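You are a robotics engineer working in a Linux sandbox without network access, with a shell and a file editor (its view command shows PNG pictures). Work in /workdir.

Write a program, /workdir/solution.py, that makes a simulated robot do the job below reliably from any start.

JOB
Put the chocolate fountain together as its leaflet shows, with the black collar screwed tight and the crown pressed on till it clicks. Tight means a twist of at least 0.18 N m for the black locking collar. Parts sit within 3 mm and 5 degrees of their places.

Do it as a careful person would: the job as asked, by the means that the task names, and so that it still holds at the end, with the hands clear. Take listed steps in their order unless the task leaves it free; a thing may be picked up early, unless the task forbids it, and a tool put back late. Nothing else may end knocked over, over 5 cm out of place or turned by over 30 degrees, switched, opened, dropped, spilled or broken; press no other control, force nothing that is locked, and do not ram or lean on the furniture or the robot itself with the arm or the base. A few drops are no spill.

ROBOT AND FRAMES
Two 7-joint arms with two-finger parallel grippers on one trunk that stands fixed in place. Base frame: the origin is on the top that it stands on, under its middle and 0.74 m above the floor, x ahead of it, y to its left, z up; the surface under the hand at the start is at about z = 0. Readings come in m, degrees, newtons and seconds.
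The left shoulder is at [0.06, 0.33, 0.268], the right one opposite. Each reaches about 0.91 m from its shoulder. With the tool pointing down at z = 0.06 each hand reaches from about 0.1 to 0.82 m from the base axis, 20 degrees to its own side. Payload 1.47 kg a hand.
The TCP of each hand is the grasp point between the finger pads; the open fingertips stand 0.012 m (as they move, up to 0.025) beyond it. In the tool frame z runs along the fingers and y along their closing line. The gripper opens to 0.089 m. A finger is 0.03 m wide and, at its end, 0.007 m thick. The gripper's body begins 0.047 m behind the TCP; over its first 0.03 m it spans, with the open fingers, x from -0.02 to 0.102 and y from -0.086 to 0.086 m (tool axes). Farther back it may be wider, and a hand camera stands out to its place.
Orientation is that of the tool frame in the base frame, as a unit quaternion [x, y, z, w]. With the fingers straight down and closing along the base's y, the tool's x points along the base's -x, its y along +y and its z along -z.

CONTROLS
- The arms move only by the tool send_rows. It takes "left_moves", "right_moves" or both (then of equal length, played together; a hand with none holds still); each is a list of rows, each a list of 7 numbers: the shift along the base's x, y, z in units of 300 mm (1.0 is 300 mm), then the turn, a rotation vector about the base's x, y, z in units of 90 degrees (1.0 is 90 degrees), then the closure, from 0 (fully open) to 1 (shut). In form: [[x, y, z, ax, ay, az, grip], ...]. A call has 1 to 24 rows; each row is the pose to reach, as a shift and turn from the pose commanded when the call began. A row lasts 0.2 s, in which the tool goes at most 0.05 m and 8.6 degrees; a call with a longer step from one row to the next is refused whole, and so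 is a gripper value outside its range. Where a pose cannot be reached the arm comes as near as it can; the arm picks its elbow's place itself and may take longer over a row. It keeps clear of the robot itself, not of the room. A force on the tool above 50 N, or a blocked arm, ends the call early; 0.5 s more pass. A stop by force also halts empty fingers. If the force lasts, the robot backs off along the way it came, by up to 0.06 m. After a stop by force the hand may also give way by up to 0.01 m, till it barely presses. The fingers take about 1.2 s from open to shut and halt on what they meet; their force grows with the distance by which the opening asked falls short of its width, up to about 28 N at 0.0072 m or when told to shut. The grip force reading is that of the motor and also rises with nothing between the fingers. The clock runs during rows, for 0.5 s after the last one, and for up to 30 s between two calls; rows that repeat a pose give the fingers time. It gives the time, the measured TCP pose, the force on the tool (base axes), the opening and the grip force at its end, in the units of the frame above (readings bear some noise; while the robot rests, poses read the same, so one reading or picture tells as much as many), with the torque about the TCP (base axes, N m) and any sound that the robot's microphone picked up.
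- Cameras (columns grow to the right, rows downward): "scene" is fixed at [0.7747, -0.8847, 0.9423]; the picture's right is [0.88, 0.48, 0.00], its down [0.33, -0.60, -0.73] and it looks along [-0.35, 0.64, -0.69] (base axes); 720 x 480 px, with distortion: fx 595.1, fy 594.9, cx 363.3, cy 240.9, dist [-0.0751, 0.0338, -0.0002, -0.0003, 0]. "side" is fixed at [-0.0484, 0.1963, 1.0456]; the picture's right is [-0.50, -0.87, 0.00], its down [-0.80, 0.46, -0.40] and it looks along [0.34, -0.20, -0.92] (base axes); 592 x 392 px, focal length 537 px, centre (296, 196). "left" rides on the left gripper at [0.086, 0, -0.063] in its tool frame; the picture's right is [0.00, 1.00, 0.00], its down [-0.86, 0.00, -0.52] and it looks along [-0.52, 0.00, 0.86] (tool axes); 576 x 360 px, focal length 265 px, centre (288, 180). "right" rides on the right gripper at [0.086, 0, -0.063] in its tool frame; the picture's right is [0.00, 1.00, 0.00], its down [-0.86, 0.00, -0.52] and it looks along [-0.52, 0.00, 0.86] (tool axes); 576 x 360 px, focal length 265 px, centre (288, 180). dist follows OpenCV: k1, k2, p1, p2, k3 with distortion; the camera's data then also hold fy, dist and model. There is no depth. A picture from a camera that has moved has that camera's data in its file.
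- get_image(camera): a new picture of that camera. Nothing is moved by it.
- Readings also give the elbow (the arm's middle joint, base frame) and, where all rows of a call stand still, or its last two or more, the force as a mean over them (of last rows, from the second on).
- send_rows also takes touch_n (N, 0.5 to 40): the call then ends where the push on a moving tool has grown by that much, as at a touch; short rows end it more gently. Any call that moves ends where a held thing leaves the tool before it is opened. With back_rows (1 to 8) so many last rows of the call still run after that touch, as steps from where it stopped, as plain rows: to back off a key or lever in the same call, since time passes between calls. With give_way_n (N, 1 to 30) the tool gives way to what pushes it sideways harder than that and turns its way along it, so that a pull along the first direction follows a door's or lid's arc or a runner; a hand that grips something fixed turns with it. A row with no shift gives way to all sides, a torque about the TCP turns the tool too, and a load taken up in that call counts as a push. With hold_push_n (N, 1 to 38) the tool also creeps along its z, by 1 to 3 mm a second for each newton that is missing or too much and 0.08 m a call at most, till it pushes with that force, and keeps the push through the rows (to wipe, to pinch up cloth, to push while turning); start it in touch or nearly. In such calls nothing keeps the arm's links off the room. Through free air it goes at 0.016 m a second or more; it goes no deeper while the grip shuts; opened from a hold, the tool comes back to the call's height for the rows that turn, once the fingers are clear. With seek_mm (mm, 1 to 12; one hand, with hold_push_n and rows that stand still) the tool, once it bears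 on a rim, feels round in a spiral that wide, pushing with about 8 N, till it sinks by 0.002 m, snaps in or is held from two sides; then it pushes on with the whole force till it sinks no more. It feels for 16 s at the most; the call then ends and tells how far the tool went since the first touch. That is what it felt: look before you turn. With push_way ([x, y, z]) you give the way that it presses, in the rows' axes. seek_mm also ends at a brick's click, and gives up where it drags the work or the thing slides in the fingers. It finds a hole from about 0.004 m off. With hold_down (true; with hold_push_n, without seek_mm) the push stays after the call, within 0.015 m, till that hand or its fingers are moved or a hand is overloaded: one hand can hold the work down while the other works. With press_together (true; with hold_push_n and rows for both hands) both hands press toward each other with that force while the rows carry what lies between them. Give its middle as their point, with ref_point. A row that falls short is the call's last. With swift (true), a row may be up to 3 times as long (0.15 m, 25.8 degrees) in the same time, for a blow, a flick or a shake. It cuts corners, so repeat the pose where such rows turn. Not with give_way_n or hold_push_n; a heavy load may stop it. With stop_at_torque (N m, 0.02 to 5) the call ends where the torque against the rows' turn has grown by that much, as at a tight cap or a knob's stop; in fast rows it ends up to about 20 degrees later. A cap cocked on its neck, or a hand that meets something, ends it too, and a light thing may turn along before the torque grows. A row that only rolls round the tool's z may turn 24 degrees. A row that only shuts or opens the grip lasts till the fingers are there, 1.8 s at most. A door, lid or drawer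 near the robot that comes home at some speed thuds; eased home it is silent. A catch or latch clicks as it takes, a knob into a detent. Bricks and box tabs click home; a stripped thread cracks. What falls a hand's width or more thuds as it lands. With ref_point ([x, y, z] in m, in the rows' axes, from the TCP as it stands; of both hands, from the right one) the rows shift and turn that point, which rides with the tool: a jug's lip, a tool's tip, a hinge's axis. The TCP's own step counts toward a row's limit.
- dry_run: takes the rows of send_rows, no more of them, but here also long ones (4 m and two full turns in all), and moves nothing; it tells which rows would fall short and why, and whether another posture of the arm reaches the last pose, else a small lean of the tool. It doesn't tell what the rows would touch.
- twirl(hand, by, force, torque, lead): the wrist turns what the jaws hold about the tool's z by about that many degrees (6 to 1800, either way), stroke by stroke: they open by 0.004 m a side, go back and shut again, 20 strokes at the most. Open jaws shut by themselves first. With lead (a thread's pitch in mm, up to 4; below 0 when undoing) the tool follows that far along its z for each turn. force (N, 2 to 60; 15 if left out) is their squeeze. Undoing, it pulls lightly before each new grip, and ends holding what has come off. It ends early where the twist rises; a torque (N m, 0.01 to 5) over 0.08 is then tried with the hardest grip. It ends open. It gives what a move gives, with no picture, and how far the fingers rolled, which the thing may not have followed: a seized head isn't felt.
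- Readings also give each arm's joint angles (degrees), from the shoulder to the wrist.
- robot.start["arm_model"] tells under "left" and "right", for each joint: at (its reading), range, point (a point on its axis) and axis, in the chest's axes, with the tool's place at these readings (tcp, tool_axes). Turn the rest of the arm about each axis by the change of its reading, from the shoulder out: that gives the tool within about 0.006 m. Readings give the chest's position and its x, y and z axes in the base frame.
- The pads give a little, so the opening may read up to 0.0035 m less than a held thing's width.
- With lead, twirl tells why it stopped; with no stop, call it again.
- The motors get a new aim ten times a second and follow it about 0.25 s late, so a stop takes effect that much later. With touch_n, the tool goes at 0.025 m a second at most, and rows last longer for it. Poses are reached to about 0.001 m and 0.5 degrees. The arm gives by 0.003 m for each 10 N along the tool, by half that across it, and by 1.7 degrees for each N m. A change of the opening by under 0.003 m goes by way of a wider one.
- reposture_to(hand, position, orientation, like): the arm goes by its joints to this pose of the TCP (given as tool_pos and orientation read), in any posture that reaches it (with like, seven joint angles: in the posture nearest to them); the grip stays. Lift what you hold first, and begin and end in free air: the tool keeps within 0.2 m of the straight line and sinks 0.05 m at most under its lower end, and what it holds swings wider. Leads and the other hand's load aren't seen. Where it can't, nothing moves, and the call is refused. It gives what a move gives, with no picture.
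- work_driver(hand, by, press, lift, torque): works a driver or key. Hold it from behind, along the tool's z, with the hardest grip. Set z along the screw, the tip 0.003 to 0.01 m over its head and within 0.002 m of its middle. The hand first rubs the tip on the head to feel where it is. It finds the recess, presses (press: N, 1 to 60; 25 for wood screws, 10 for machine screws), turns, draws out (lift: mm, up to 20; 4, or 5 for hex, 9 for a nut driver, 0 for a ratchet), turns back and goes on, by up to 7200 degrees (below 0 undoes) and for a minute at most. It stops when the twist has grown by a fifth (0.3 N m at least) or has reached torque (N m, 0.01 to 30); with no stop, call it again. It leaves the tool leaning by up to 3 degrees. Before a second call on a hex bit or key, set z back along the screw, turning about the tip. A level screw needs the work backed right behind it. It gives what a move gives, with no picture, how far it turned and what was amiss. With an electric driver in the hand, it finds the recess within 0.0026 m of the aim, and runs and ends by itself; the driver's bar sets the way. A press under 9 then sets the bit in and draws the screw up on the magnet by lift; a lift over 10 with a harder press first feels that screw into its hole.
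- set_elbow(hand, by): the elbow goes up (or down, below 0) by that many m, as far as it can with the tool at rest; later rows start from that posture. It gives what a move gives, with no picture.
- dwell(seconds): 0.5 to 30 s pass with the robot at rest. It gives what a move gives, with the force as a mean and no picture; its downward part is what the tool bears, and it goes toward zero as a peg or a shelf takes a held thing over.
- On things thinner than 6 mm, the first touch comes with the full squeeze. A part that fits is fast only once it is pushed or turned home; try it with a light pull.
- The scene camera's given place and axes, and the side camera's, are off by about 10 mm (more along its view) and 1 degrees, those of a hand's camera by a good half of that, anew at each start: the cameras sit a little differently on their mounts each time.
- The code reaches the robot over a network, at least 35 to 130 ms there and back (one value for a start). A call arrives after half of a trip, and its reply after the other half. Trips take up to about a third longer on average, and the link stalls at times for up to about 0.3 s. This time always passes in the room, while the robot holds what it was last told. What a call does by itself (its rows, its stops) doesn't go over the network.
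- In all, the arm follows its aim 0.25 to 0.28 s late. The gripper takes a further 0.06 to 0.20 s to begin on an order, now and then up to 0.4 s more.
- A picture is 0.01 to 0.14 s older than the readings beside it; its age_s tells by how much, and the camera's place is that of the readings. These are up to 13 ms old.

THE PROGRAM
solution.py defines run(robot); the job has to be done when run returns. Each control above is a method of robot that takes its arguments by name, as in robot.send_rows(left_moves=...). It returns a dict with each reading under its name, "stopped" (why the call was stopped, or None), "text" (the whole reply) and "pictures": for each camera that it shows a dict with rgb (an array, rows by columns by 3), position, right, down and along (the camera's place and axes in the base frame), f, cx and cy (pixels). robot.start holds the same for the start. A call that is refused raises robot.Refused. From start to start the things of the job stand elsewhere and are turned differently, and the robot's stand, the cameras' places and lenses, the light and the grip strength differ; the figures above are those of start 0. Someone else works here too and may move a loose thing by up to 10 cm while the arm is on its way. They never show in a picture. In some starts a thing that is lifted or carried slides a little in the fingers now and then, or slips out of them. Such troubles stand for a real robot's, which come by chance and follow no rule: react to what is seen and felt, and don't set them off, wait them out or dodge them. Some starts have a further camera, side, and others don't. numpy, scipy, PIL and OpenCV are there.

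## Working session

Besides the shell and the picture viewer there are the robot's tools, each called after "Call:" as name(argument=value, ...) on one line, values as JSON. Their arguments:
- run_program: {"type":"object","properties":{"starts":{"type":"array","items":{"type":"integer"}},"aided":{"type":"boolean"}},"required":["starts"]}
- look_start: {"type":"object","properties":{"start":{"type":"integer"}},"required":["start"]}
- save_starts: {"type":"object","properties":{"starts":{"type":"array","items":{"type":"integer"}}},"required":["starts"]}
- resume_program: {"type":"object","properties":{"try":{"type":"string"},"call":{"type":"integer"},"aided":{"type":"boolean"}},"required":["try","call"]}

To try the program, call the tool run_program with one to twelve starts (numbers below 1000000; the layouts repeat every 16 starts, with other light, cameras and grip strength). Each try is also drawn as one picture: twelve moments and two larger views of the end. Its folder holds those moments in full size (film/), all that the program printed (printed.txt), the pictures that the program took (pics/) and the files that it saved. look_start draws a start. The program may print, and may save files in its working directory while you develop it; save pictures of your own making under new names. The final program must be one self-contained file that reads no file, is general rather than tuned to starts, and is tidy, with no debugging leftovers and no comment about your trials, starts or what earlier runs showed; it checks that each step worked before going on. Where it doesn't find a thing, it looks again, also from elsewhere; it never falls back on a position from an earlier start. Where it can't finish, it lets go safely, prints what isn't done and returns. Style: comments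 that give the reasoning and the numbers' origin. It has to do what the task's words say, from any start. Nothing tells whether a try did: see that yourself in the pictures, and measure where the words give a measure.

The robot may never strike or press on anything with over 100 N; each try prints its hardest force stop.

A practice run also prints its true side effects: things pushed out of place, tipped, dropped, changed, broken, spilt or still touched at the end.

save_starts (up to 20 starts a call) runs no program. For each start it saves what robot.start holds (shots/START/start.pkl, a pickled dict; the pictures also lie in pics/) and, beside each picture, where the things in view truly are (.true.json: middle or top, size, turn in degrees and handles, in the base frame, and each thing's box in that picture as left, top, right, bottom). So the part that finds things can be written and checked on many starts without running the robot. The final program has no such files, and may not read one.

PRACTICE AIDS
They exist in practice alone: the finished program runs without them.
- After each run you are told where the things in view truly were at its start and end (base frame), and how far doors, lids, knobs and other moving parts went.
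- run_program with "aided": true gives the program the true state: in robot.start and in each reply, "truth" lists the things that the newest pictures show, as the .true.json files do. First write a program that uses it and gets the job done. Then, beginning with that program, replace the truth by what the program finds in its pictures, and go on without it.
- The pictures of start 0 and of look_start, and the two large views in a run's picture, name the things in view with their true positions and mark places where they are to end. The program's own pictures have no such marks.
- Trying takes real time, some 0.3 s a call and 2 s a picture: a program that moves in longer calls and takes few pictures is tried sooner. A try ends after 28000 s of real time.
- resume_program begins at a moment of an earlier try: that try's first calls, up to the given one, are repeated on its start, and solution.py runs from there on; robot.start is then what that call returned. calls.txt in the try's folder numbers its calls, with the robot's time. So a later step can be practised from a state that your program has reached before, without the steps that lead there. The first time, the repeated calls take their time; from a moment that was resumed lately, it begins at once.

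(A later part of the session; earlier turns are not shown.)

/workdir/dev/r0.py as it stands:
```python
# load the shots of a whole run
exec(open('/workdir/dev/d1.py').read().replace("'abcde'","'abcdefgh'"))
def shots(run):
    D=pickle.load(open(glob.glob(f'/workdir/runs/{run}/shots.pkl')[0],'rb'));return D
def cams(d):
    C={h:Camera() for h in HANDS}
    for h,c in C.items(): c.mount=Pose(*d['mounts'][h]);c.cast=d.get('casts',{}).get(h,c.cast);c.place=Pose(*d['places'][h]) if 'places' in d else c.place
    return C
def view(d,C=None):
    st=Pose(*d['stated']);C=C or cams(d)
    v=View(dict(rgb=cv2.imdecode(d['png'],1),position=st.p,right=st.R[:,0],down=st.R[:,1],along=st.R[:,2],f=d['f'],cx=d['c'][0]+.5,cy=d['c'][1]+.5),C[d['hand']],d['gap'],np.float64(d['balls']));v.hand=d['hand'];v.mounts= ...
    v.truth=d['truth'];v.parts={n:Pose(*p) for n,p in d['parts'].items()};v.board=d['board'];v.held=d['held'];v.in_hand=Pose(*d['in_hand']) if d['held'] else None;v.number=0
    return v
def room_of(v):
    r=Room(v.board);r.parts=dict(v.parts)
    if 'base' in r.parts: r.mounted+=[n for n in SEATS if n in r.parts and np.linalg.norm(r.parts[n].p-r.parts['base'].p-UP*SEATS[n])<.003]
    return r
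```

```bash
cd /workdir; cat src/f_moves.py src/g_scout.py
```

```text
# --------------------------------------------------------------------------------------- moving

# An option's tools are the pose that matters and then the way out from it; its load is the hand as balls.
Option = collections.namedtuple("Option", "cost tools load")
# A plan has the number of its option, the posture at its first pose, and that at its last.
Plan = collections.namedtuple("Plan", "cost option posture entry")
# Postures that hold an idle arm high and out of the way, the left one clear of the fridge.
PARKED = {"left": np.array([22.0, -5, 5, 50, 0, 75, 0]), "right": np.array([-25.0, -20, 0, 70, 0, 90, 0])}
STILL = np.zeros(3)


class Link:
    """The robot's controls, with the newest readings kept, and the sounds that were heard."""

    def __init__(self, robot):
        self.robot, self.reply, self.sounds = robot, robot.start, ""

    def call(self, control, **arguments):
        try:
            reply = getattr(self.robot, control)(**arguments)
        except self.robot.Refused as refusal:
            raise Blocked("%s was refused: %s" % (control, refusal)) from None
        if "left_tool_pos" in reply:
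            self.reply = reply
        self.sounds += str(reply.get("heard", ""))
        if "left the tool" in (reply.get("stopped") or ""):
            raise Trouble("the part slipped out of the fingers")
        return reply

    def heard_click(self):
        return "snap" in self.sounds or "click" in self.sounds


def with_part(hand, name, in_hand):
    """The balls of a hand and those of the part in it, in the tool frame."""
    cover = BULKS[name].cover
    return np.vstack([hand, np.c_[in_hand.to_world(cover[:, :3]), cover[:, 3]]])


class Arm:
    """One arm: its readings, what it holds, and moves that keep clear of the room."""
    TRAVEL_MARGIN, CARRY_MARGIN = 0.02, 0.015

    def __init__(self, link, hand, room):
        self.link, self.hand, self.room, self.other = link, hand, room, None
        self.closure, self.held, self.in_hand = 0.0, None, None
        self.bias, self.trail, self.chance = np.zeros(6), [], np.random.default_rng(0)

    def reading(self, name):
        return np.array(self.link.reply[self.hand + "_" + name])

    @property
    def q(self):
        return self.reading("joint angles")

    @property
    def gap(self):
        return float(self.reading("finger_gap"))

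    @property
    def read_tool(self):
        return Pose(self.reading("tool_pos"), Rotation.from_quat(self.reading("orientation")).as_matrix())

    @property
    def tool(self):
        """The tool's pose as the camera's data give it; the plain reading is off by a steady mm."""
        return Pose(self.read_tool.p + self.bias[:3], turn(self.bias[3:]) @ self.read_tool.R)

    def load(self):
        """The hand and what it holds, as balls in the tool frame."""
        return with_part(hand_balls(self.gap), self.held, self.in_hand) if self.held else hand_balls(self.gap)

    def link_balls(self):
        return np.c_[arm_centres(self.hand, self.q), LINK_RADII]

    def all_balls(self, bare=False):
        load = hand_balls(self.gap) if bare else self.load()
        return np.vstack([self.link_balls(), np.c_[self.tool.to_world(load[:, :3]), load[:, 3]]])

    # ------------------------------------------------------------------------------- clearance

    def from_other(self, centres, radii):
        """The least distance of these balls from the other arm, less the 2 cm that the robot keeps itself."""
        other, centres = np.float32(self.other.all_balls()), np.float32(centres)
        other = other[other[:, 3] > 0.01]  # the fingers' small balls lie within those 2 cm of larger ones
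        squared = (centres ** 2).sum(-1)[..., None] + (other[:, :3] ** 2).sum(1) - 2 * centres @ other[:, :3].T
        return ((np.sqrt(np.abs(squared)) - other[:, 3]).min(-1) - radii).min(-1) - 0.03

    def load_clearance(self, p, R, load, skip=()):
        """For tool poses (any leading shape), the room that the load has to each obstacle (first axis)."""
        centres = p[..., None, :] + load[:, :3] @ np.swapaxes(R, -1, -2)
        distances = self.room.distances(centres, skip) + [capsule_distance(centres, FEET + KEEP_OUT)]
        return np.array([(d - load[:, 3]).min(-1) for d in distances] + [self.from_other(centres, load[:, 3])])

    def link_clearance(self, q):
        """The same for the links, at postures q."""
        centres, radii = arm_centres(self.hand, q), LINK_RADII + LINK_PADDING
        feet = np.where(LINK_OF_BALL > 2, capsule_distance(centres, FEET), 1)
        distances = [(d - radii).min(-1) for d in self.room.distances(centres) + [feet]]
        near, far = LINK_OF_BALL <= 1, LINK_OF_BALL == 5
        ends = np.concatenate([centres[..., far, :], forward(self.hand, q)[0][..., None, :]], -2)
        own = np.linalg.norm(ends[..., None, :] - centres[..., None, near, :], axis=-1).min((-1, -2)) - 0.11
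        return np.array(distances + [own, self.from_other(centres, radii)])

    def clearance(self, q, load, ceiling=1.0):
        """Both together; and in case it slips, a held part must stay over the table and under the ceiling."""
        rows = [self.link_clearance(q), self.load_clearance(*forward(self.hand, q), load)]
        if self.held:
            middle = self.held_middle(q) - [*self.room.board, 0]
            high = [LEAFLET_FOOT + 0.04, TABLE_HIGH[1], ceiling]
            rows.append(np.c_[middle[:, :2] - TABLE_LOW, high - middle].T - 0.04)
        return np.concatenate(rows)

    def held_middle(self, q):
        p, R = forward(self.hand, q)
        return p + R @ self.in_hand.to_world(SHAPES[self.held].middle)

    def hand_room(self, option, skip=()):
        """The least room that an option leaves the hand. The fingers may come as near to the floor as they like."""
        p, R = np.array([t.p for t in option.tools]), np.array([t.R for t in option.tools])
        room = self.load_clearance(p, R, option.load, skip).min(1)
        return min(room[0] + 0.02 * (room[0] > 0), room[1:].min())

    # -------------------------------------------------------------------------------- planning

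    def free_postures(self, options, skip, effort):
        """Yields batches of (costs, option numbers, postures) that reach the options, the cheapest first.

        The hand need not keep clear of the parts named in skip. A posture costs what effort says,
        and more for being cramped and for nearing a limit or a singularity.
        """
        q, which = postures(self.hand, [option.tools[0] for option in options])
        cost = (np.array([option.cost for option in options], float)[which] + effort(q, which)
                + 4 * np.maximum(15 - np.minimum(q - JOINT_LOW, JOINT_HIGH - q), 0).sum(1)
                + np.maximum(np.abs(q[:, 2]) - 60, 0) + 3 * np.maximum(25 - np.abs(q[:, 5]), 0))
        hand_room = functools.lru_cache(None)(lambda i: self.hand_room(options[i], skip))
        order = np.argsort(cost)
        for batch in np.split(order, range(800, len(order), 800)):
            room = np.array([hand_room(i) for i in which[batch]])
            batch, room = batch[room > 0], room[room > 0]
            if len(batch):
                link_room = self.link_clearance(q[batch]).min(0)
                total = cost[batch] + 4000 * np.maximum(0.025 - link_room, 0) + 6000 * np.maximum(0.015 - room, 0)
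                best = [k for k in np.argsort(total) if link_room[k] > 0]
                if best:
                    yield total[best], which[batch[best]], q[batch[best]]

    def plans(self, options, skip=(), effort=None):
        """Yields Plans, best first; unless told otherwise, the effort is the motion to get there."""
        tries = collections.Counter()
        effort = effort or (lambda q, _: 0.5 * joint_distance(q, self.q))
        for batch in self.free_postures(options, skip, effort) if options else ():
            for cost, option, q in zip(*batch):
                tries[option] += 1
                way = self.straight_way(q, options[option].tools[1:]) if tries[option] <= 3 else None
                if way is not None:
                    yield Plan(cost, option, q, way[-1])

    def straight_way(self, q, tools):
        """The postures from q straight through these poses, or None if the links cannot go that way."""
        way = np.array([q])
        for tool in tools:
            leg = follow(self.hand, way[-1], tool)
            if leg is None or self.link_clearance(leg[1:]).min() < 0:
                return None
            way = np.vstack([way, leg[1:]])
        return way

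    def free_part(self, q, tools):
        """Of a way out from posture q through these poses: as many of them as are free, and the last posture."""
        for count, tool in enumerate(tools):
            way = self.straight_way(q, [tool])
            room = None if way is None else self.clearance(way, self.load())
            if way is None or (room.min(1) < np.minimum(room[:, 0] - 0.003, self.CARRY_MARGIN)).any():
                return tools[:count], q
            q = way[-1]
        return tools, q

    def route(self, goal, rise):
        """Postures from here to the goal, between which the joints can turn evenly; None if there are none.

        A held part goes no more than rise over the higher end of its way.
        """
        start, load = self.q, self.load()
        ends = np.array([start, goal])
        ceiling = self.held_middle(ends)[:, 2].max() + 0.04 + self.TRAVEL_MARGIN + rise if self.held else None
        # Where an end lies nearer to an obstacle than the margin, the way must only come no nearer.
        least = np.minimum(self.clearance(ends, load, ceiling).min(1) - 0.002, self.TRAVEL_MARGIN)[:, None]

        def advance(a, b):
            """The farthest posture on the way from a to b that is free."""
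            way = np.linspace(a, b, int(np.abs(a - b).max() / 2.5) + 2)
            for first in range(1, len(way), 12):
                blocked = (self.clearance(way[first:first + 12], load, ceiling) < least).any(0)
                if blocked.any():
                    return way[max(first + blocked.argmax() - 2, 0)]
            return b

        # Two trees of free ways grow from the ends toward random postures until they meet.
        trees, chance = ([[start]], [[goal]]), self.chance
        for attempt in range(300):
            aim = start + (goal - start) * chance.random() + chance.normal(0, min(10 + attempt, 50), 7)
            aim = np.clip(aim, JOINT_LOW + 3, JOINT_HIGH - 3) if attempt else goal
            met = []
            for tree in trees[::(-1) ** attempt]:
                branch = min(tree, key=lambda way: np.linalg.norm(way[-1] - aim))
                aim = advance(branch[-1], aim)
                met.append(branch + [aim])
                tree += [met[-1]] * bool(np.abs(aim - branch[-1]).max() > 3)
            if np.allclose(met[0][-1], met[1][-1]):
                out, back = met[::(-1) ** attempt]
                stops, route = out[1:] + back[-2::-1], [start]
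                while stops:
                    last = max([0] + [i for i, stop in enumerate(stops) if advance(route[-1], stop) is stop])
                    route, stops = route + [stops[last]], stops[last + 1:]
                return route
        return None

    # ----------------------------------------------------------------------------------- going

    def enter(self, plans):
        """Travel to the entry of the first of these plans that a free way leads to, and return it."""
        plans = list(itertools.islice(plans, 6))
        for rise, count in ((0.04, 3), (0.12, 3), (1.0, 6))[0 if self.held else 2:]:
            for plan in plans[:count]:
                route = self.route(plan.entry, rise)
                if route:
                    self.trail = route
                    self.travel(route)
                    return plan
        if plans and self.trail and self.retrace():
            return self.enter(plans)
        raise Blocked("the %s arm finds no free way" % self.hand)

    def retrace(self):
        """Leave a tight spot by the way that the arm came, if that is still free; returns whether it did."""
        route, self.trail = [self.q] + self.trail[::-1], []
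        room = self.clearance(np.vstack([np.linspace(a, b, 60) for a, b in zip(route, route[1:])]), self.load())
        if (room.min(1) < np.minimum(room[:, 0], 0) - 0.003).any():
            return False
        self.travel(route)
        return True

    def travel(self, route):
        """Go by the joints, in legs of 50 degrees so that the robot keeps to the planned way."""
        for a, b in zip(route, route[1:]):
            for q in np.linspace(a, b, int(np.abs(a - b).max() / 50) + 2)[1:]:
                p, R = forward(self.hand, q)
                try:
                    stopped = self.link.call("reposture_to", hand=self.hand, position=p.tolist(), like=q.tolist(),
                                             orientation=Rotation.from_matrix(R).as_quat().tolist())["stopped"]
                except Blocked:  # the robot may dislike a folded posture, and yet go straight to its pose
                    if not self.free_part(self.q, [Pose(p, R)])[0]:
                        raise
                    stopped = self.move(Pose(p, R))
                if stopped:
                    raise Trouble("the %s arm was stopped on its way: %s" % (self.hand, stopped))

    def park(self):
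        goal = np.r_[PARKED[self.hand][:6], np.clip(self.q[6], -150, 150)]
        if np.linalg.norm(arm_centres(self.hand, self.q) - arm_centres(self.hand, goal), axis=1).max() > 0.05:
            self.enter([Plan(0, 0, goal, goal)])

    def rows(self, rows, **options):
        """Play rows of (shift, rotation vector in radians), 24 a call; returns why they were stopped, if so."""
        rows, done = np.array([[*np.divide(shift, 0.3), *np.divide(twist, np.pi / 2), 0] for shift, twist in rows]), 0
        for part in np.split(rows, range(24, len(rows), 24)):
            moves = {self.hand + "_moves": (part - done + np.eye(7)[6] * self.closure).tolist()}
            stopped, done = self.link.call("send_rows", **moves, **options)["stopped"], part[-1]
            if stopped:
                return stopped
        return None

    def move(self, tool, step=0.025, **options):
        """Go straight toward this pose, by at most step and 6 degrees a row, easing in and out."""
        shift, twist = tool.p - self.tool.p, twist_between(self.tool.R, tool.R)
        count = int(max(np.linalg.norm(shift) / step, np.linalg.norm(twist) / 0.105))
        shares = np.cumsum([0.5] + [1.0] * count + [0.5]) / (count + 1)
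        return self.rows([(shift * share, twist * share) for share in shares], **options)

    def sink(self, depth, touches):
        """Go down till the load touches; returns whether it did.

        A stop takes effect 0.25 s late and each mm more presses with 3 N, so the tool creeps
        at 1 mm a row near the depths at which touches are to be expected.
< truncated lines 288-318 >
...moved(-tool.axis * 0.05))

    def set_gap(self, gap):
        self.closure = float(np.clip(1 - gap / FULL_GAP, 0, 1))
        self.shift([STILL] * 2)


# ----------------------------------------------------------------------------- finding the parts

# Large parts first: once found, they mask the pictures for the smaller ones of their colour.
SEARCH_ORDER = ("basin", "large tier", "medium tier", "small tier", "tower", "auger", "ring", "crown", "collar")
# Three views from 0.42 m cover the right arm's side of the table; the left arm's are their mirror images.
SURVEY = np.array([(0.42, -0.28, 0), (0.12, -0.2, 0), (0.33, 0.03, 0)])
TALLEST = 0.17  # the tower standing on the board, and 1 cm
LONG = ("tower", "auger")
LYING = {"tower": 94, "auger": 90, "crown": 75}  # the tilt of a part that lies on its two widest rims


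def lying(name):
    return [SHAPES[name].resting(LYING.get(name, 90), heading) for heading in range(0, 360, 15)]


def attitudes_of(name):
    """The attitudes in which a part can come to rest, in groups; it is laid out in one of the first group."""
    groups = [lying(name), [Pose()]] if name == "tower" else [[Pose()], lying(name)]
    # Long parts don't stay on their heads, and the ring and the collar are alike at both ends.
    return groups + [[SHAPES[name].resting(180, 0)]] * (name not in LONG + ("ring", "collar"))


def viewpoints(arm, target, distance, elevation, unlike):
    """Options to see the target from about this elevation, and from another side than the eyes in unlike."""
    chance = np.random.default_rng(len(unlike))
    low, high = (0, -25, -70, -0.3, -0.3), (360, 25, 90, 0.3, 0.05)
    heading, side, lean, across, upward = chance.uniform(low, high, (1100, 5)).T
    axes = rot_z(heading + 90) @ rot_y(side) @ rot_z(-90.0) @ rot_y(180 - lean)
    # The target may lie off the picture's middle (across, upward), but not down among the fingers.
    sights = (axes @ CAMERA_MOUNT.R @ unit(np.c_[across, upward, np.ones_like(side)])[..., None])[..., 0]
    costs = 4 * np.abs(np.degrees(np.arcsin(-sights[:, 2])) - elevation) + 60 * np.hypot(across, upward)
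    for eye in unlike:
        costs += 4 * np.maximum(55 - np.degrees(np.arccos(np.clip(sights @ unit(target - eye), -1, 1))), 0)
    line, other = target - sights[:, None] * np.linspace(0.06, distance, 12)[:, None], arm.other.all_balls(bare=True)
    # The robot's stand or the other arm may be in the line of sight.
    to_other = (distance_matrix(line.reshape(-1, 3), other[:, :3]) - other[:, 3]).reshape(len(line), -1)
    for distances in (capsule_distance(line, STAND + FEET), to_other):
        costs += 200 * (distances.min(1) < 0.015)
    places, load = target - sights * distance - axes @ CAMERA_MOUNT.p, arm.load()
    return [Option(costs[i], [Pose(places[i], axes[i])], load) for i in np.argsort(costs)[:350]]


class Scout:
    """Finds the parts with the hand cameras, and keeps their poses in the room."""

    def __init__(self, arms, room):
        self.arms, self.room = arms, room
        self.cameras = {hand: Camera() for hand in HANDS}
        self.seen = collections.defaultdict(list)  # for each part, the views that showed it where it is
        self.last_place = {}

    def picture(self, arm):
        time.sleep(0.3)  # a picture is up to 0.14 s old, and the arm has only just come to rest
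        picture = arm.link.call("get_image", camera=arm.hand)["pictures"][arm.hand]
        robot_balls = np.vstack([arm.link_balls(), arm.other.all_balls(bare=True), FIXED_BALLS])
        view = View(picture, self.cameras[arm.hand], arm.gap, robot_balls)
        arm.bias = view.camera.compare(view.stated, arm.read_tool)
        return view

    def look(self, arm, target, distance, elevation, unlike=()):
        """A view of the target from another side than the views in unlike."""
        arm.other.park()
        arm.enter(arm.plans(viewpoints(arm, target, distance, elevation, [view.eye.p for view in unlike])))
        return self.picture(arm)

    def arm_for(self, target):
        return self.arms["left" if target[1] > 0 else "right"]

    def survey(self):
        """Look over the table, calibrate both cameras, and find the board and all parts."""
        room, views = self.room, []
        room.unknown = TALLEST
        for hand in ("left", "right"):
            views += [self.look(self.arms[hand], target * MIRROR[hand], 0.42, 80) for target in SURVEY]
            find_fingers(views[-len(SURVEY):])
        room.board = find_board(views)
        balance(views, room.board)
        base = next(ColourMap(views, "brown", room.ground(), [room.leaflet()]).places("base", [Pose()], 1), None)
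        if base is None:
            raise Trouble("the fountain's base is not in sight")
        # The base, seen from three sides, tells how each camera sits on its mount.
        base = Pose([*base.p[:2], BOARD_TOP])
        for hand in HANDS:
            close = []
            for _ in range(3):
                close.append(self.look(self.arms[hand], base.p + UP * 0.08, 0.26, 50, close))
            views += close
            own = [view for view in views if view.camera is self.cameras[hand]]
            base = fit(own, "base", [base], grid(0.016, 0.002), LEVEL_SHIFT)
            base = adjust(own, {"base": base}, LEVEL_SHIFT, calibrate=True, reaches=(8, 6, 4, 3, 2, 2))["base"]
        room.parts["base"], room.board, doubtful = base, trim_board(views, room.board), []
        for name in SEARCH_ORDER:
            found = search(views, name, attitudes_of(name)[0], room)
            if found and found[0][0] > LIKELY:
                room.parts[name] = found[0][1]
            if not found or found[0][0] < (LIKELY + CERTAIN) / 2 or name == "tower":  # any upright bar looks like it
                doubtful.append(name)
            if name == "medium tier":
                self.calibrate(views)
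        for name, pose in room.parts.items():
            self.seen[name] = best_views(views, name, pose, room.without(name), 3)
        for name in doubtful:
            with contextlib.suppress(Trouble):  # it is looked for again at its turn, when the table is emptier
                if name not in room.parts or not self.inspect(name):
                    self.find(name)
        room.unknown = 0.0

    def calibrate(self, views):
        """Refine the cameras' mounts on all parts that stand flat on the board: they lie far apart."""
        flat = {name: Pose([*pose.p[:2], BOARD_TOP]) for name, pose in self.room.parts.items()
                if angle_between(pose.axis, UP) < 4 and abs(pose.p[2] - BOARD_TOP) < 0.005}
        self.room.parts.update(adjust(views, flat, LEVEL_SHIFT, calibrate=True, reaches=(4, 3, 2, 2)))

    def forget(self, name, place=None):
        pose = self.room.parts.pop(name, None)
        self.last_place[name] = pose.p if place is None and pose else place
        self.seen[name] = []

    def confirm(self, name, view):
        """Whether this view shows the part about where it is thought to be; if so, its pose is refined."""
        pose, others = self.room.parts[name], self.room.without(name)
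        alone = fit([view], name, [pose], grid(0.007, 0.001), ANY_WAY, others)
        score = match([view], name, alone, others)
        if score < CERTAIN:  # among many other poses one may suit a little better by chance
            other = fit([view], name, variants(name, pose, self.room), grid(0.016, 0.0015), ANY_WAY, others)
            if match([view], name, other, others) > score + 0.06:
                alone, score = other, match([view], name, other, others)
        # A part that shows just where the earlier views put it needs less proof.
        if score < LIKELY - 0.08 * is_near(name, alone, pose):
            return False
        # Earlier views tell its depth better than one view does, unless it has moved since.
        views = self.seen[name][-3:] + [view]
        fits = [adjust(views, {name: guess}, ANY_WAY, others, reaches=(4, 3, 2, 2, 1.5))[name]
                for guess in (pose, alone)]
        fits = [pose for pose in fits if match([view], name, pose, others) > score - 0.06]
        if not fits:
            views, fits = [view], [alone]
        pose = max(fits, key=lambda pose: match(views, name, pose, others))
        self.seen[name], self.room.parts[name] = views, pose
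        if angle_between(pose.axis, UP) < 4:  # nearly level on the table or the board means exactly so
            middle = pose.to_world(SHAPES[name].middle)
            for floor in (0.0, BOARD_TOP):
                if abs(pose.p[2] - floor) < 0.003:
                    self.room.parts.update(adjust(views, {name: Pose([*middle[:2], floor])}, LEVEL_SHIFT, others))
        return True

    def inspect(self, name, first=None):
        """See closely whether a part is about where it is thought to be; it is forgotten if it is not."""
        if any(self.confirm(name, view) for view in self.views_of(name, first)):
            return True
        self.forget(name)
        return False

    def find(self, name, seat=None):
        """Look for a part: round its last place, then all over the table, then all over it from other sides.

        With the pose of its seat, it is also looked for on its way down there.
        """
        room, last, views = self.room, self.last_place.get(name), []
        rounds = [[(self.arms[hand], target * MIRROR[hand], distance, elevation) for hand in HANDS for target in SURVEY]
                  for distance, elevation in ((0.36, 80), (0.36, 55))]
        if last is not None:
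            rounds.insert(0, [(self.arm_for(last), last * [1, 1, 0], 0.33, elevation) for elevation in (80, 55)])
        before, room.unknown = room.unknown, max(room.unknown, min(SHAPES[name].height + 0.02, TALLEST))
        room.suspects = [(name, seat.moved(UP * rise)) for rise in (0, 0.04)] if seat else []
        try:
            for looks in rounds:
                for look in looks:
                    with contextlib.suppress(Blocked):
                        views.append(self.look(*look, unlike=views[-1:]))
                if not views:
                    continue
                found = [item for attitudes in attitudes_of(name) for item in search(views, name, attitudes, room)]
                others = room.without(name)
                if seat:
                    near = best_views(views, name, seat, others, 3)
                    pose = fit(near, name, [seat], grid(0.002, 0.002, np.arange(0, 0.14, 0.002)), ANY_WAY, others)
                    found.append((match(near, name, pose, others), pose))
                for score, pose in sorted(found, key=lambda item: -item[0])[:2]:
                    if score > LIKELY - 0.05:
                        room.parts[name], self.seen[name] = pose, best_views(views, name, pose, others, 3)
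                        if self.inspect(name):
                            return
        finally:
            room.unknown, room.suspects = before, []
        raise Trouble("the %s is nowhere to be seen" % name)

    def track(self, views, names, held=()):
        """Follow the fountain's axis by the named parts on it; returns whether they showed.

        A held part is measured in the same pictures, so that the cameras' own errors drop out.
        """
        def best(start, reach, step):
            parts = {name: pose.moved(start * (name in names)) for name, pose in self.room.parts.items()}
            others = {name: [item for item in parts.items() if item[0] != name] + list(held) for name in names}
            traces = [Trace.of_part(view, name, parts[name], others[name], 3.0) for view in views for name in names]
            shifts = grid(reach, step)
            scores = sum(trace.support(shifts) for trace in traces) / (sum(trace.trust.sum() for trace in traces) + 30)
            return scores.max(), start + shifts[scores.argmax()]

        # It scores 0.5 to 0.75 where it stands and up to 0.42 elsewhere. Someone may have moved it by 0.1 m.
        score, shift = best(np.zeros(3), 0.004, 0.0004)
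        if score < 0.45:
            score, shift = best(best(np.zeros(3), 0.11, 0.002)[1], 0.006, 0.0005)
            if score < 0.53:
                return False
        self.room.parts.update({name: self.room.parts[name].moved(shift) for name in names})
        return True

    def shows(self, name, view):
        """Whether the view shows the fountain, and a part within 2 mm of where it was put on it."""
        if not self.track([view], self.room.mounted + [name]):
            return False
        pose, others, shifts = self.room.parts[name], self.room.without(name), grid(0.0015, 0.0005, (-0.001, 0, 0.001))
        pose = pose.moved(shifts[agreement([view], name, pose, others, shifts).argmax()])
        return match([view], name, pose, others) > LIKELY - 0.04

    def views_of(self, name, first=None):
        """Yields the first view, if one is given, then up to two new close views of a part from other sides."""
        middle, views = self.room.parts[name].to_world(SHAPES[name].middle), [first] * bool(first)
        yield from views
        distance = max(0.2, self.room.unknown + 0.1)
        for elevation in (65, 50):
            with contextlib.suppress(Blocked):
                views.append(self.look(self.arm_for(middle), middle, distance, elevation, views))
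                yield views[-1]

    def sits_still(self, arm):
        """Whether the hand's own camera shows the held part, tilted by under 10 degrees from how it was gripped."""
        name, view, others = arm.held, self.picture(arm), self.room.without(arm.held)
        gripped = view.tool * arm.in_hand
        pose = held_pose([view], name, [gripped], others)
        return agreement([view], name, pose, others)[0] > 0.5 and angle_between(pose.axis, gripped.axis) < 10

    def measure_held(self, arm, usual, from_beside):
        """Measure how the part sits in the fingers; usual is its pose in them as it was gripped.

        The hand's own camera sees that foreshortened. The other hand's can see it squarely, from beside,
        and is also called in where the part seems to have moved.
        """
        name, views = arm.held, [self.picture(arm)]
        tool, others = views[0].tool, self.room.without(name)
        guesses = [tool * usual, tool * arm.in_hand]
        pose = None if from_beside else held_pose(views, name, guesses, others)
        if not (pose and is_near(name, pose, guesses[-1], 0.006)):
            target, ahead = guesses[0].to_world(SHAPES[name].middle / 2), np.cross(tool.R[:, 1], UP)
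            with contextlib.suppress(Blocked):
                options = viewpoints(arm.other, target, 0.28, 25, [target + ahead, target - ahead])
                arm.other.enter(arm.other.plans(options))
                views.append(self.picture(arm.other))
            arm.other.park()
            pose = held_pose(views, name, guesses, others)
        arm.in_hand = tool.inverse() * pose
        self.track(views, self.room.mounted, [(name, pose)])
        return views
```

```bash
cd /workdir; ls runs | tail -30; for s in 129 143; do echo == $s; awk '/mount crown/{f=1} f' runs/048_start$s/log.txt | cut -c1-220 | head -60; done
```

```text
041_start126
042_start127
042_start128
042_start129
042_start130
042_start131
042_start132
042_start133
042_start134
042_start135
042_start136
042_start137
042_start138
043_start127
044_start137
045_start137
046_start137
047_start103
048_start127
048_start129
048_start137
048_start139
048_start140
048_start141
048_start142
048_start143
048_start144
048_start145
048_start146
048_start147
== 129
 670 1188  mount crown
 673 1197    chose right cost 93 lean 15 width 53.8 open 69.8 q [ 36.  21.  41. 129. -32.  51. -20.] goal [334.8  51.6 233. ] cpu 5
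 686 1209    confirm crown #50 True m 0.62 views 4 at [188.4  66.6  21. ] tilt 0.0 ERR [ 1.4 -0.4 -0. ] dt 0
 692 1217    gripped gap 52.3 F [-0.8  0.5  1.1] grip 25.5
 700 1231    carried gap 52.3 q [ 25.   9.  38.  95. -15.  90. -40.] F [ 0.   0.  -0.1]
 700 1233    track #51 True at [336.   50.4  68.5] tilt 0.0 ERR [ 1.  -0.5 -0.5] dt 0
 700 1233    held crown #51 a 0.78 slide [-1.4  0.   1.3] [-0.  -0.2  0. ] at [335.7  51.7 283.2] tilt 0.2 ERR [ 1.7 -1.3 -0.8] dt 0
 701 1235    PRINT STUNT crown tilt
 707 1247    sank crown True off [-0.7 -0.3  5.4]
 709 1252      probe off [-0.5  0.   3.4] F [-0.1  0.5  0. ] T [-1.1  1.   1. ]
 712 1263    sank crown True off [-1.2  0.4 -5.8]
 712 1263    press right
 720 1290      . 347 send_rows right {} p [336.6  46.4 257.9] F [-1.4 -0.3 11.2] T [ 7. -9.  1.] gap 51.8   
 722 1294      . 348 send_rows right {} p [337.   47.2 257.9] F [-1.8 -1.1 13.5] T [ 7. -4.  0.] gap 51.8   
 725 1303    track #52 True at [335.6  50.8  68.5] tilt 0.0 ERR [ 0.6 -0.1 -0.5] dt 0
 725 1303    shows crown #52 True m 0.40 at [335.6  50.8 245. ] tilt 0.0 ERR [1.6 0.8 3. ] dt -7
 725 1303    press_home
 736 1316      track #53 True at [334.   51.6  68.5] tilt 0.0 ERR [-1.   0.7 -0.5] dt 0
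 736 1316      shows crown #53 False m 0.37 at [334.   51.6 245. ] tilt 0.0 ERR [0.  1.6 3. ] dt -7
 736 1316      confirm crown #53 True m 0.55 views 1 at [333.   50.9 239.3] tilt 6.5 ERR [-1.   0.9 -2.7] dt -1
 746 1342  Traceback (most recent call last):
  File "solution.py", line 2163, in run
    try: _run(robot)
         ~~~~^^^^^^^
  File "solution.py", line 2050, in run
    job.assemble()
    ~~~~~~~~~~~~^^
  File "solution.py", line 2034, in assemble
    self.mount(name)
    ~~~~~~~~~~^^^^^^
  File "solution.py", line 2111, in g
    try: r=f(self,*a,**k)
           ~^^^^^^^^^^^^^
  File "solution.py", line 2020, in mount
    self.press_home()
    ~~~~~~~~~~~~~~~^^
  File "solution.py", line 2111, in g
    try: r=f(self,*a,**k)
           ~^^^^^^^^^^^^^
  File "solution.py", line 1958, in press_home
    arm.sink(rise + 0.004, [0, rise])
    ~~~~~~~~^^^^^^^^^^^^^^^^^^^^^^^^^
  File "solution.py", line 2115, in g
    if after: after(self,r,time.process_time()-t,*a,**k)
              ~~~~~^^^^^^^^^^^^^^^^^^^^^^^^^^^^^^^^^^^^^
  File "solution.py", line 2146, in _sink
    p=arm.tool*arm.in_hand;g=CTX['job'].seat_goal(arm.held).pose;note('sank',arm.held,r,'off',(p.p-g.p)*1000)
                             ~~~~~~~~~~~~~~~~~~~~^^^^^^^^^^
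  File "solution.py", line 1626, in seat_goal
    pose = self.seat(name).moved(UP * LOOSE.get(name, 0))
           ~~~~~~~~~^^^^^^
  File "solution.py", line 1622, in seat
    return Pose([*self.room.parts["base"].p[:2], BOARD_TOP + SEATS[name]])
                                                             ~~~~~^^^^^^
KeyError: None

 746 1342  PRINT CRASH
 746 1342  END calls 362 pics 54 cpu 84
 746 1342  TRUE {'ring': (array([335.,  51.,  87.]), 0), 'basin': (array([335.,  52., 106.]), 0), 'auger': (array([335.,  51., 173.]), 0), 'tower': (array([334.,  51., 168.]), 0), 'large tier': (array([334.,  51., 138.])
== 143
 581 1092  mount crown
 584 1099    chose right cost 85 lean 0 width 53.8 open 69.8 q [ 52.  12.  21. 142. -10.  28. -84.] goal [384.9 -47.9 233. ] cpu 4
 595 1111    confirm crown #47 True m 0.60 views 4 at [172.5  56.4  12. ] tilt 0.0 ERR [0.5 0.4 0. ] dt 0
 600 1119    gripped gap 53.2 F [-0.3  0.2  0.5] grip 27.4
 608 1131    carried gap 53.2 q [  7. -11.  31. 115.   6.  74. -84.] F [0.2 0.1 0.4]
 608 1133    track #48 True at [384.9 -48.7  68.5] tilt 0.0 ERR [-0.1 -0.6 -0.5] dt 0
 608 1133    held crown #48 a 0.74 slide [-0.3  0.3  1.3] [ 0.8 -1.2 -0. ] at [386.5 -49.7 283.8] tilt 1.2 ERR [ 0.5 -1.7 -1.2] dt 0
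 610 1135    PRINT STUNT crown tilt
 614 1143    sank crown True off [-0.9  1.8 11.6]
 616 1147      probe off [-0.3  0.7  9.4] F [ 0.2 -0.5  0.7] T [-2. -2.  5.]
 619 1156    sank crown True off [-1.  2. -4.]
 619 1156    press right
 628 1182      . 305 send_rows right {} p [387.  -50.5 256.8] F [-1.4 -0.6  9.5] T [6. 9. 0.] gap 53.0   
 632 1189    track #49 True at [385.3 -49.1  68.5] tilt 0.0 ERR [ 0.3 -1.  -0.5] dt 0
 632 1189    shows crown #49 True m 0.44 at [385.3 -49.1 245. ] tilt 0.0 ERR [ 0.3 -0.1  4. ] dt -6
 632 1189    press_home
 640 1198      track #50 True at [385.7 -47.1  68.5] tilt 0.0 ERR [ 0.7  1.  -0.5] dt 0
 640 1198      shows crown #50 True m 0.42 at [385.7 -47.1 245. ] tilt 0.0 ERR [0.7 1.9 4. ] dt -6
 648 1211  Traceback (most recent call last):
  File "solution.py", line 2163, in run
    try: _run(robot)
         ~~~~^^^^^^^
  File "solution.py", line 2050, in run
    job.assemble()
    ~~~~~~~~~~~~^^
  File "solution.py", line 2034, in assemble
    self.mount(name)
    ~~~~~~~~~~^^^^^^
  File "solution.py", line 2111, in g
    try: r=f(self,*a,**k)
           ~^^^^^^^^^^^^^
  File "solution.py", line 2020, in mount
    self.press_home()
    ~~~~~~~~~~~~~~~^^
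  File "solution.py", line 2111, in g
    try: r=f(self,*a,**k)
           ~^^^^^^^^^^^^^
  File "solution.py", line 1958, in press_home
    arm.sink(rise + 0.004, [0, rise])
    ~~~~~~~~^^^^^^^^^^^^^^^^^^^^^^^^^
  File "solution.py", line 2115, in g
    if after: after(self,r,time.process_time()-t,*a,**k)
              ~~~~~^^^^^^^^^^^^^^^^^^^^^^^^^^^^^^^^^^^^^
  File "solution.py", line 2146, in _sink
    p=arm.tool*arm.in_hand;g=CTX['job'].seat_goal(arm.held).pose;note('sank',arm.held,r,'off',(p.p-g.p)*1000)
                             ~~~~~~~~~~~~~~~~~~~~^^^^^^^^^^
  File "solution.py", line 1626, in seat_goal
    pose = self.seat(name).moved(UP * LOOSE.get(name, 0))
           ~~~~~~~~~^^^^^^
  File "solution.py", line 1622, in seat
    return Pose([*self.room.parts["base"].p[:2], BOARD_TOP + SEATS[name]])
                                                             ~~~~~^^^^^^
KeyError: None

 648 1211  PRINT CRASH
 648 1211  END calls 317 pics 51 cpu 88
 648 1211  TRUE {'ring': (array([386., -49.,  87.]), 0), 'basin': (array([385., -47., 106.]), 0), 'auger': (array([385., -48., 173.]), 0), 'tower': (array([385., -49., 168.]), 0), 'large tier': (array([385., -48., 138.])
```

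```bash
cd /workdir; sed -n 280,322p src/f_moves.py; grep -n "def held_pose" -A40 src/d_vision.py; grep -n "def is_near" -A10 src/*.py; grep -n '"crown"' -A3 src/c_shape.py src/a_head.py
```

```text
        shares = np.cumsum([0.5] + [1.0] * count + [0.5]) / (count + 1)
        return self.rows([(shift * share, twist * share) for share in shares], **options)

    def sink(self, depth, touches):
        """Go down till the load touches; returns whether it did.

        A stop takes effect 0.25 s late and each mm more presses with 3 N, so the tool creeps
        at 1 mm a row near the depths at which touches are to be expected.
        """
        depths = [0.0]
        while depths[-1] < depth:
            near = any(-0.003 < touch - depths[-1] < 0.007 for touch in touches)
            depths.append(depths[-1] + (0.001 if near else 0.004))
        return bool(self.shift([-UP * down for down in depths[1:]], touch_n=3))

    def shift(self, shifts, **options):
        return self.rows([(shift, np.zeros(3)) for shift in shifts], **options)

    def wrench(self, about):
        """After rows that ended at rest: the force on the tool, and the torque about a point."""
        force = self.reading("mean force")
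        return force, self.reading("wrist_torque") + np.cross(self.tool.p - about, force)

    def go(self, tool):
        """Move through free air, where nothing should stop the arm."""
        stopped = self.move(tool)
        if np.linalg.norm(self.tool.p - tool.p) > 0.006:
            raise Trouble("the %s arm fell short: %s" % (self.hand, stopped))

    def back_off(self):
        """Draw the hand back along its fingers, else up, till it is 2 cm clear of all things."""
        tool, best = self.tool, (-1.0, None)
        for length, way in itertools.product((0.05, 0.08, 0.12), (-tool.axis, UP)):
            line = [tool.moved(way * share * length) for share in np.linspace(0, 1, 9)]
            room = self.load_clearance(np.array([t.p for t in line]), tool.R, self.load())
            is_free = (room.min(1) > np.minimum(room[:, 0], 0.01) - 0.004).all()
            if is_free and follow(self.hand, self.q, line[-1]) is not None:
                best = max(best, (min(room[:, -1].min(), 0.02), line[-1]), key=lambda found: found[0])
        self.move(best[1] or tool.moved(-tool.axis * 0.05))

    def set_gap(self, gap):
        self.closure = float(np.clip(1 - gap / FULL_GAP, 0, 1))
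        self.shift([STILL] * 2)
429:def held_pose(views, name, guesses, others):
430-    """The pose of a part in the hand that took the first view.
431-
432-    It lies near one of the guesses, or has slid along the pads and turned between them from the first guess.
433-    """
434-    tool = views[0].tool
435-    x, y, z = tool.R.T
436-
437-    def support(pose, shifts=np.zeros((1, 3)), every=2.0):
438-        """Each view counts alike: seen end-on from close by, the auger's flights pass for its hub."""
439-        return np.mean([agreement([view], name, pose, others, shifts, every) for view in views], 0)
440-
441-    def refined(guess):
442-        return adjust(views, {name: guess}, ANY_WAY / 3, others, reaches=(5, 4, 3, 2, 2, 1.5))[name]
443-
444-    near = max(map(refined, guesses), key=support)
445-    if support(near) > 0.7:
446-        return near
447-    pads, shifts = tool.to_world(UP * (fingertip(views[0].gap) - 0.008)), grid(0.018, 0.0015)[:, :2] @ [x, z]
448-    droops = range(-18, 19, 3) if name == "basin" and support(near) < 0.55 else [0]  # its wall is curved
449-    turned = [guesses[0].turned(turn(np.radians(y * angle + x * droop)), pads)
450-              for angle in range(-33, 34, 3) for droop in droops]
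451-    scores = np.array([support(pose, shifts, 4.0 + 4 * (name == "basin")) for pose in turned])
452-    far = max((refined(turned[k].moved(shifts[scores[k].argmax()])) for k in np.argsort(-scores.max(1))[:3]), key=support)
453-    return far if support(far) > support(near) + 0.03 else near
src/d_vision.py:374:def is_near(name, one, other, reach=0.003):
src/d_vision.py-375-    """Whether two poses of a part agree to within reach and 5 degrees."""
src/d_vision.py-376-    middle = SHAPES[name].middle
src/d_vision.py-377-    apart = np.linalg.norm(one.to_world(middle) - other.to_world(middle))
src/d_vision.py-378-    return apart < reach and angle_between(one.axis, other.axis) < 5
src/d_vision.py-379-
src/d_vision.py-380-
src/d_vision.py-381-def variants(name, guess, room):
src/d_vision.py-382-    """A guess at a loose part's pose, and the poses like it that fitting alone would not reach."""
src/d_vision.py-383-    middle, is_low = guess.to_world(SHAPES[name].middle), SHAPES[name].height < 0.035
src/d_vision.py-384-    if guess.axis[2] ** 2 < 0.5:  # it lies: a long part may point a little aside or the other way, a low one any way
src/c_shape.py:121:    "crown": Shape("dark", [(16.3, 0, 0.3), (20.3, 0, 0.7), (20.3, 12, 0.7), (26.9, 24, 1), (24.5, 24, 0),
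src/c_shape.py-122-                            (20.5, 15, 0), (16.3, 15, 0.3)]),
src/c_shape.py-123-}
src/c_shape.py-124-# What the arms keep clear of: the auger with its flights, and the base with its knob on any side.
```

```bash
cd /workdir; cat dev/mkres.py; for s in 127 137 139 140 141 142 144 145 146 147; do echo == $s; awk '/mount crown/{f=1} f' runs/048_start$s/log.txt | grep -E "STUNT|sank|shows|confirm|press|heard|PRINT" | cut -c1-160 | head -14; done; cat runs/042_start127/printed.txt | head -20
```

```text
# mkres.py RUN SHOT FIRSTPART : writes dev/res.py, which starts the job from that shot's state
import sys,pickle,numpy as np
run,k,first=sys.argv[1],int(sys.argv[2]),sys.argv[3]
d=pickle.load(open(f'/workdir/runs/{run}/shots.pkl','rb'))[k]
L=lambda t:[np.asarray(x).tolist() for x in t]
S=dict(parts={n:L(p) for n,p in d['parts'].items()},board=list(map(float,d['board'])),mounts={h:L(p) for h,p in d['mounts'].items()},places={h:L(p) for h,p in d['places'].items()},casts={h:c.tolist() for h,c in d['casts'].items()})
open('/workdir/dev/res.py','w').write('''
# ---- development only: go on from a saved state
RES=%r
def _assemble(job):
    room=job.room;room.board=np.array(RES['board']);room.parts={n:Pose(*p) for n,p in RES['parts'].items()}
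    for h,c in job.scout.cameras.items(): c.mount=Pose(*RES['mounts'][h]);c.place=Pose(*RES['places'][h]);c.cast=np.float32(RES['casts'][h])
    def compare(c,stated,read):
        t=stated*c.place.inverse();return np.r_[t.p-read.p,twist_between(read.R,t.R)]
    Camera.compare=compare
    for a in job.arms.values(): a.closure=float(np.clip(1-a.gap/FULL_GAP,0,1))
    job.stubs=room.board+np.array([(.01,0),(-.105,.125),(-.1,-.11)])
    names=list(SEATS);k=names.index(%r);room.mounted+=names[:k]
    for n in names[k:]: job.mount(n)
Job.assemble=_assemble
'''%(S,first))
print('resume',run,'at call',d['n']+1,'clock',d['clock'])
== 127
 650 1239    confirm crown #52 True m 0.49 views 4 at [172.9  56.5  12. ] tilt 0.0 ERR [0.9 0.5 0. ] dt 0
 671 1279    . 323 send_rows right {'touch_n': 3} p [386.5 -46.9 258.1] F [0.  0.2 0.3] T [ 9. -2.  2.] gap 52.1 {'heard': 'snap'} stopped in row 22 (right hand
 671 1279    sank crown True off [ 0.8  0.5 -2.7]
 671 1279    press right
 674 1286    shows crown #54 True m 0.58 at [385.  -47.6 243. ] tilt 0.0 ERR [-1.  -0.6  0. ] dt 0
 674 1286  PRINT The fountain is put together: the collar is tight and the crown has clicked.
== 137
 634 1242    confirm crown #51 True m 0.65 views 1 at [211.6 299.6  21. ] tilt 0.0 ERR [-1.4  0.6 -0. ] dt 0
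 656 1277    . 320 send_rows right {'touch_n': 3} p [382.    2.7 260.7] F [-0.3 -0.6 -1. ] T [-1.  1.  0.] gap 53.1 {'heard': 'snap'} stopped in row 21 (right h
 656 1277    sank crown True off [-0.5  1.  -2.6]
 656 1277    press right
 658 1283    shows crown #53 True m 0.55 at [383.6   2.9 243. ] tilt 0.0 ERR [-1.4 -0.1  0. ] dt 0
 658 1283  PRINT The fountain is put together: the collar is tight and the crown has clicked.
== 139
 616 1125    confirm crown #49 True m 0.61 views 4 at [195.9 252.9  17. ] tilt 16.7 ERR [-0.1 -0.1 -0. ] dt 1
 630 1149    PRINT STUNT crown tilt
 634 1159    sank crown True off [-0.2 -0.2  8.8]
 642 1183    sank crown True off [-1.1 -0.7 -5.4]
 642 1183    press right
 655 1219    shows crown #51 False m 0.35 at [386.  -47.7 245. ] tilt 0.0 ERR [-0.   0.3  3. ] dt -6
 659 1225    shows crown #52 True m 0.53 at [386.  -47.3 245. ] tilt 0.0 ERR [-0.   0.7  3. ] dt -6
 659 1225    press_home
 668 1237      shows crown #53 True m 0.43 at [386.  -47.7 245. ] tilt 0.0 ERR [-0.   0.3  3. ] dt -6
    self.press_home()
  File "solution.py", line 1958, in press_home
    p=arm.tool*arm.in_hand;g=CTX['job'].seat_goal(arm.held).pose;note('sank',arm.held,r,'off',(p.p-g.p)*1000)
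 678 1256  PRINT CRASH
== 140
 749 1370    confirm crown #62 True m 0.66 views 4 at [219.7 238.4  21. ] tilt 0.0 ERR [ 0.7  0.4 -0. ] dt 0
 766 1398    PRINT STUNT crown tilt
 773 1411    sank crown True off [ 0.1  0.5 -0.8]
 773 1411    press right
 786 1448    shows crown #64 True m 0.48 at [386.2   3.1 245. ] tilt 0.0 ERR [0.2 1.1 3. ] dt -7
 786 1448    press_home
 795 1461      shows crown #65 True m 0.47 at [386.2   3.1 245. ] tilt 0.0 ERR [0.2 1.1 3. ] dt -7
    self.press_home()
  File "solution.py", line 1958, in press_home
    p=arm.tool*arm.in_hand;g=CTX['job'].seat_goal(arm.held).pose;note('sank',arm.held,r,'off',(p.p-g.p)*1000)
 804 1481  PRINT CRASH
== 141
 647 1185    confirm crown #48 True m 0.69 views 4 at [238.8 368.6  21. ] tilt 0.0 ERR [-0.2 -0.4 -0. ] dt 0
 664 1210    PRINT STUNT crown tilt
 672 1227    sank crown True off [-1.3  0.1 -3. ]
 672 1227    press right
 684 1266    shows crown #50 True m 0.51 at [383.1   2.4 245. ] tilt 0.0 ERR [-0.9 -0.6  4. ] dt -8
 684 1266    press_home
 695 1278      shows crown #51 True m 0.46 at [384.7   2.8 245. ] tilt 0.0 ERR [ 0.7 -0.2  4. ] dt -8
    self.press_home()
  File "solution.py", line 1958, in press_home
    p=arm.tool*arm.in_hand;g=CTX['job'].seat_goal(arm.held).pose;note('sank',arm.held,r,'off',(p.p-g.p)*1000)
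 705 1304  PRINT CRASH
== 142
 673 1328    confirm crown #51 True m 0.45 views 4 at [151.6 253.6  17.5] tilt 22.1 ERR [ 0.6 -0.4 -0.5] dt 2
 685 1350    PRINT STUNT crown tilt
 693 1366    sank crown True off [-1.2  1.3 -2.3]
 693 1366    press right
 706 1408    shows crown #53 True m 0.60 at [337.   50.6 245. ] tilt 0.0 ERR [ 2.  -0.4  4. ] dt -8
 706 1408    press_home
 714 1417      shows crown #54 True m 0.41 at [335.   51.8 245. ] tilt 0.0 ERR [-0.   0.8  4. ] dt -8
    self.press_home()
  File "solution.py", line 1958, in press_home
    p=arm.tool*arm.in_hand;g=CTX['job'].seat_goal(arm.held).pose;note('sank',arm.held,r,'off',(p.p-g.p)*1000)
 723 1433  PRINT CRASH
== 144
 552 1024    confirm crown #44 True m 0.66 views 4 at [231.2 367.5  21. ] tilt 0.0 ERR [ 0.2 -0.5 -0. ] dt 0
 572 1059    sank crown True off [1.  0.7 8.3]
 576 1072    . 284 send_rows right {'touch_n': 3} p [385.    1.5 262.2] F [-0.7 -1.1 -0.8] T [-5.  0.  2.] gap 53.8 {'heard': 'snap'} stopped in row 11 (right h
 576 1072    sank crown True off [ 1.   0.  -3.2]
 576 1072    press right
 578 1079    shows crown #46 True m 0.66 at [385.3   1.2 243. ] tilt 0.0 ERR [0.3 0.2 0. ] dt 0
 578 1079  PRINT The fountain is put together: the collar is tight and the crown has clicked.
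== 145
 782 1444    confirm crown #57 True m 0.61 views 4 at [187.4  66.6  21. ] tilt 0.0 ERR [ 0.4 -0.4 -0. ] dt 0
 794 1460    PRINT While fitting the crown: the part slipped out of the fingers.
 826 1505        confirm crown #60 True m 0.66 views 3 at [229.2  70.4  21. ] tilt 0.0 ERR [ 0.2  0.4 -0. ] dt 0
 826 1505    PRINT FOUND crown at [229.2  70.4  21. ] tilt 0.0 ERR [ 0.2  0.4 -0. ] dt 0
 843 1529    confirm crown #61 True m 0.65 views 4 at [229.1  70.2  21. ] tilt 0.0 ERR [ 0.1  0.2 -0. ] dt 0
 889 1623    sank crown True off [ 0.3 -0.1 -4.4]
 889 1623    press right
 902 1666    shows crown #66 True m 0.50 at [339.3  53.2 245. ] tilt 0.0 ERR [3.3 0.2 4. ] dt -7
 902 1666    press_home
 914 1681      shows crown #67 True m 0.47 at [336.1  53.2 245. ] tilt 0.0 ERR [0.1 0.2 4. ] dt -7
    self.press_home()
  File "solution.py", line 1958, in press_home
    p=arm.tool*arm.in_hand;g=CTX['job'].seat_goal(arm.held).pose;note('sank',arm.held,r,'off',(p.p-g.p)*1000)
 923 1702  PRINT CRASH
== 146
 640 1178    confirm crown #51 True m 0.64 views 4 at [ 45.  174.1  12. ] tilt 0.0 ERR [0.  0.1 0. ] dt 0
 655 1200    PRINT STUNT crown tilt
 662 1213    sank crown True off [-0.2 -0.1  0. ]
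 662 1213    press right
 674 1248    shows crown #53 False m 0.36 at [334.    3.6 245. ] tilt 0.0 ERR [-0.   0.6  3. ] dt -8
 682 1257    shows crown #54 True m 0.54 at [333.6   2.  245. ] tilt 0.0 ERR [-0.4 -1.   3. ] dt -8
 682 1257    press_home
 694 1271      shows crown #55 True m 0.58 at [333.6   4.  245. ] tilt 0.0 ERR [-0.4  1.   3. ] dt -8
    self.press_home()
  File "solution.py", line 1958, in press_home
    p=arm.tool*arm.in_hand;g=CTX['job'].seat_goal(arm.held).pose;note('sank',arm.held,r,'off',(p.p-g.p)*1000)
 703 1291  PRINT CRASH
== 147
 640 1242    confirm crown #51 True m 0.62 views 4 at [201.7 355.1  18.4] tilt 22.0 ERR [-0.3  0.1 -0.6] dt -0
 657 1272    PRINT STUNT crown tilt
 664 1286    sank crown True off [-0.1  0.2  0.6]
 664 1286    press right
 677 1324    shows crown #53 True m 0.45 at [385.3   2.8 245. ] tilt 0.0 ERR [0.3 0.8 3. ] dt -8
 677 1324    press_home
 684 1334      shows crown #54 True m 0.41 at [384.9   2.8 245. ] tilt 0.0 ERR [-0.1  0.8  3. ] dt -8
    self.press_home()
  File "solution.py", line 1958, in press_home
    p=arm.tool*arm.in_hand;g=CTX['job'].seat_goal(arm.held).pose;note('sank',arm.held,r,'off',(p.p-g.p)*1000)
 694 1355  PRINT CRASH
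While fitting the ring: the right arm finds no free way.
While fitting the basin: the part slipped out of the fingers.
While fitting the large tier: the part slipped out of the fingers.
While fitting the crown: the crown has not clicked.
While fitting the crown: the crown has not clicked.
While fitting the crown: the crown has not clicked.
While fitting the crown: the crown has not clicked.
While fitting the crown: the crown has not clicked.
While fitting the crown: the crown has not clicked.
While fitting the crown: the crown has not clicked.
While fitting the crown: the crown has not clicked.
While fitting the crown: the crown has not clicked.
While fitting the crown: the crown has not clicked.
Not done, as the crown could not be fitted: crown.
```

```bash
cd /workdir; grep -h "held crown" runs/0[34]*/log.txt | grep -E " a [0-9.]+ [0-9.]+ slide" | grep ERR | cut -c1-200 | tail -20; echo; grep -h "held crown" runs/0[34]*/log.txt | grep ERR | grep -E " a [0-9.]+ slide" | awk '{print $NF}' | sort -n | uniq -c; awk '/mount crown/{f=1} f' runs/043_start127/log.txt | cut -c1-200 | head -30; cat dev/t42.py | head -50
```

```text
 607  974    held crown #42 a 0.66 0.40 slide [ 2.6 -0.4 -6.8] [-1.3  6.   0.7] at [334.4  52.2 284.5] tilt 1.4 ERR [-5.6 -3.8  1.5] dt -4 (old)
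 872 1586    held crown #62 a 0.46 0.60 slide [ 6.3 -0.1 -3.1] [-0.  33.2  0. ] at [328.6  52.3 283.6] tilt 35.4 ERR [-0.4 -0.7 -1.4] dt -7 (old)
 881 1605    held crown #64 a 0.42 0.50 slide [ 6.3 -0.1 -3.5] [-1.2 33.9  0.7] at [334.5  53.5 285.5] tilt 1.6 ERR [ 0.5 -0.5 -0.5] dt -5 (old)

      4 -1
      5 -0
     28 0
     12 1
      1 3
      2 5
exec(open('/workdir/dev/r0.py').read())
import io,contextlib
with contextlib.redirect_stdout(io.StringIO()): exec(open('/workdir/dev/t40.py').read())
part,mod=sys.argv[1].split(':');byrun=collections.defaultdict(list)
for n,L in G.items():
    for x in L:
        if x[10]: k0=x[2]
        if x[0][:3]>='028' and len(x[3].split())==2 and (n==part or part=='rest' and n not in('auger','tower')): byrun[x[0]].append((n,x,k0))
for i,(run,L) in enumerate(byrun.items()):
    if mod and i%4!=int(mod): continue
    D=shots(run)
    for n,x,k0 in L:
        d=D[x[2]];C=cams(d);V=[view(d,C),view(D[x[2]+1],C)];tool=V[0].tool;others=room_of(V[0]).without(n)
        g=[tool*Pose(*D[k0]['in_hand'])]+[tool*V[0].in_hand]*(k0!=x[2]);t=time.time()
        p=held_pose(V,n,g,others);T=d['truth'].get(n)
        print(run,n,'#%d'%x[2],'a',*['%.2f'%agreement([v],n,p,others)[0] for v in V],'ERR',((p.to_world(SHAPES[n].middle)-T['centre'])*1000).round(1),'dt %.0f'%(angle_between(p.axis,UP)-T['tilt']),'| old',x[3],x[11][3:30],'%.0fs'%(time.time()-t))awk: fatal: cannot open file `runs/043_start127/log.txt' for reading: No such file or directory
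```

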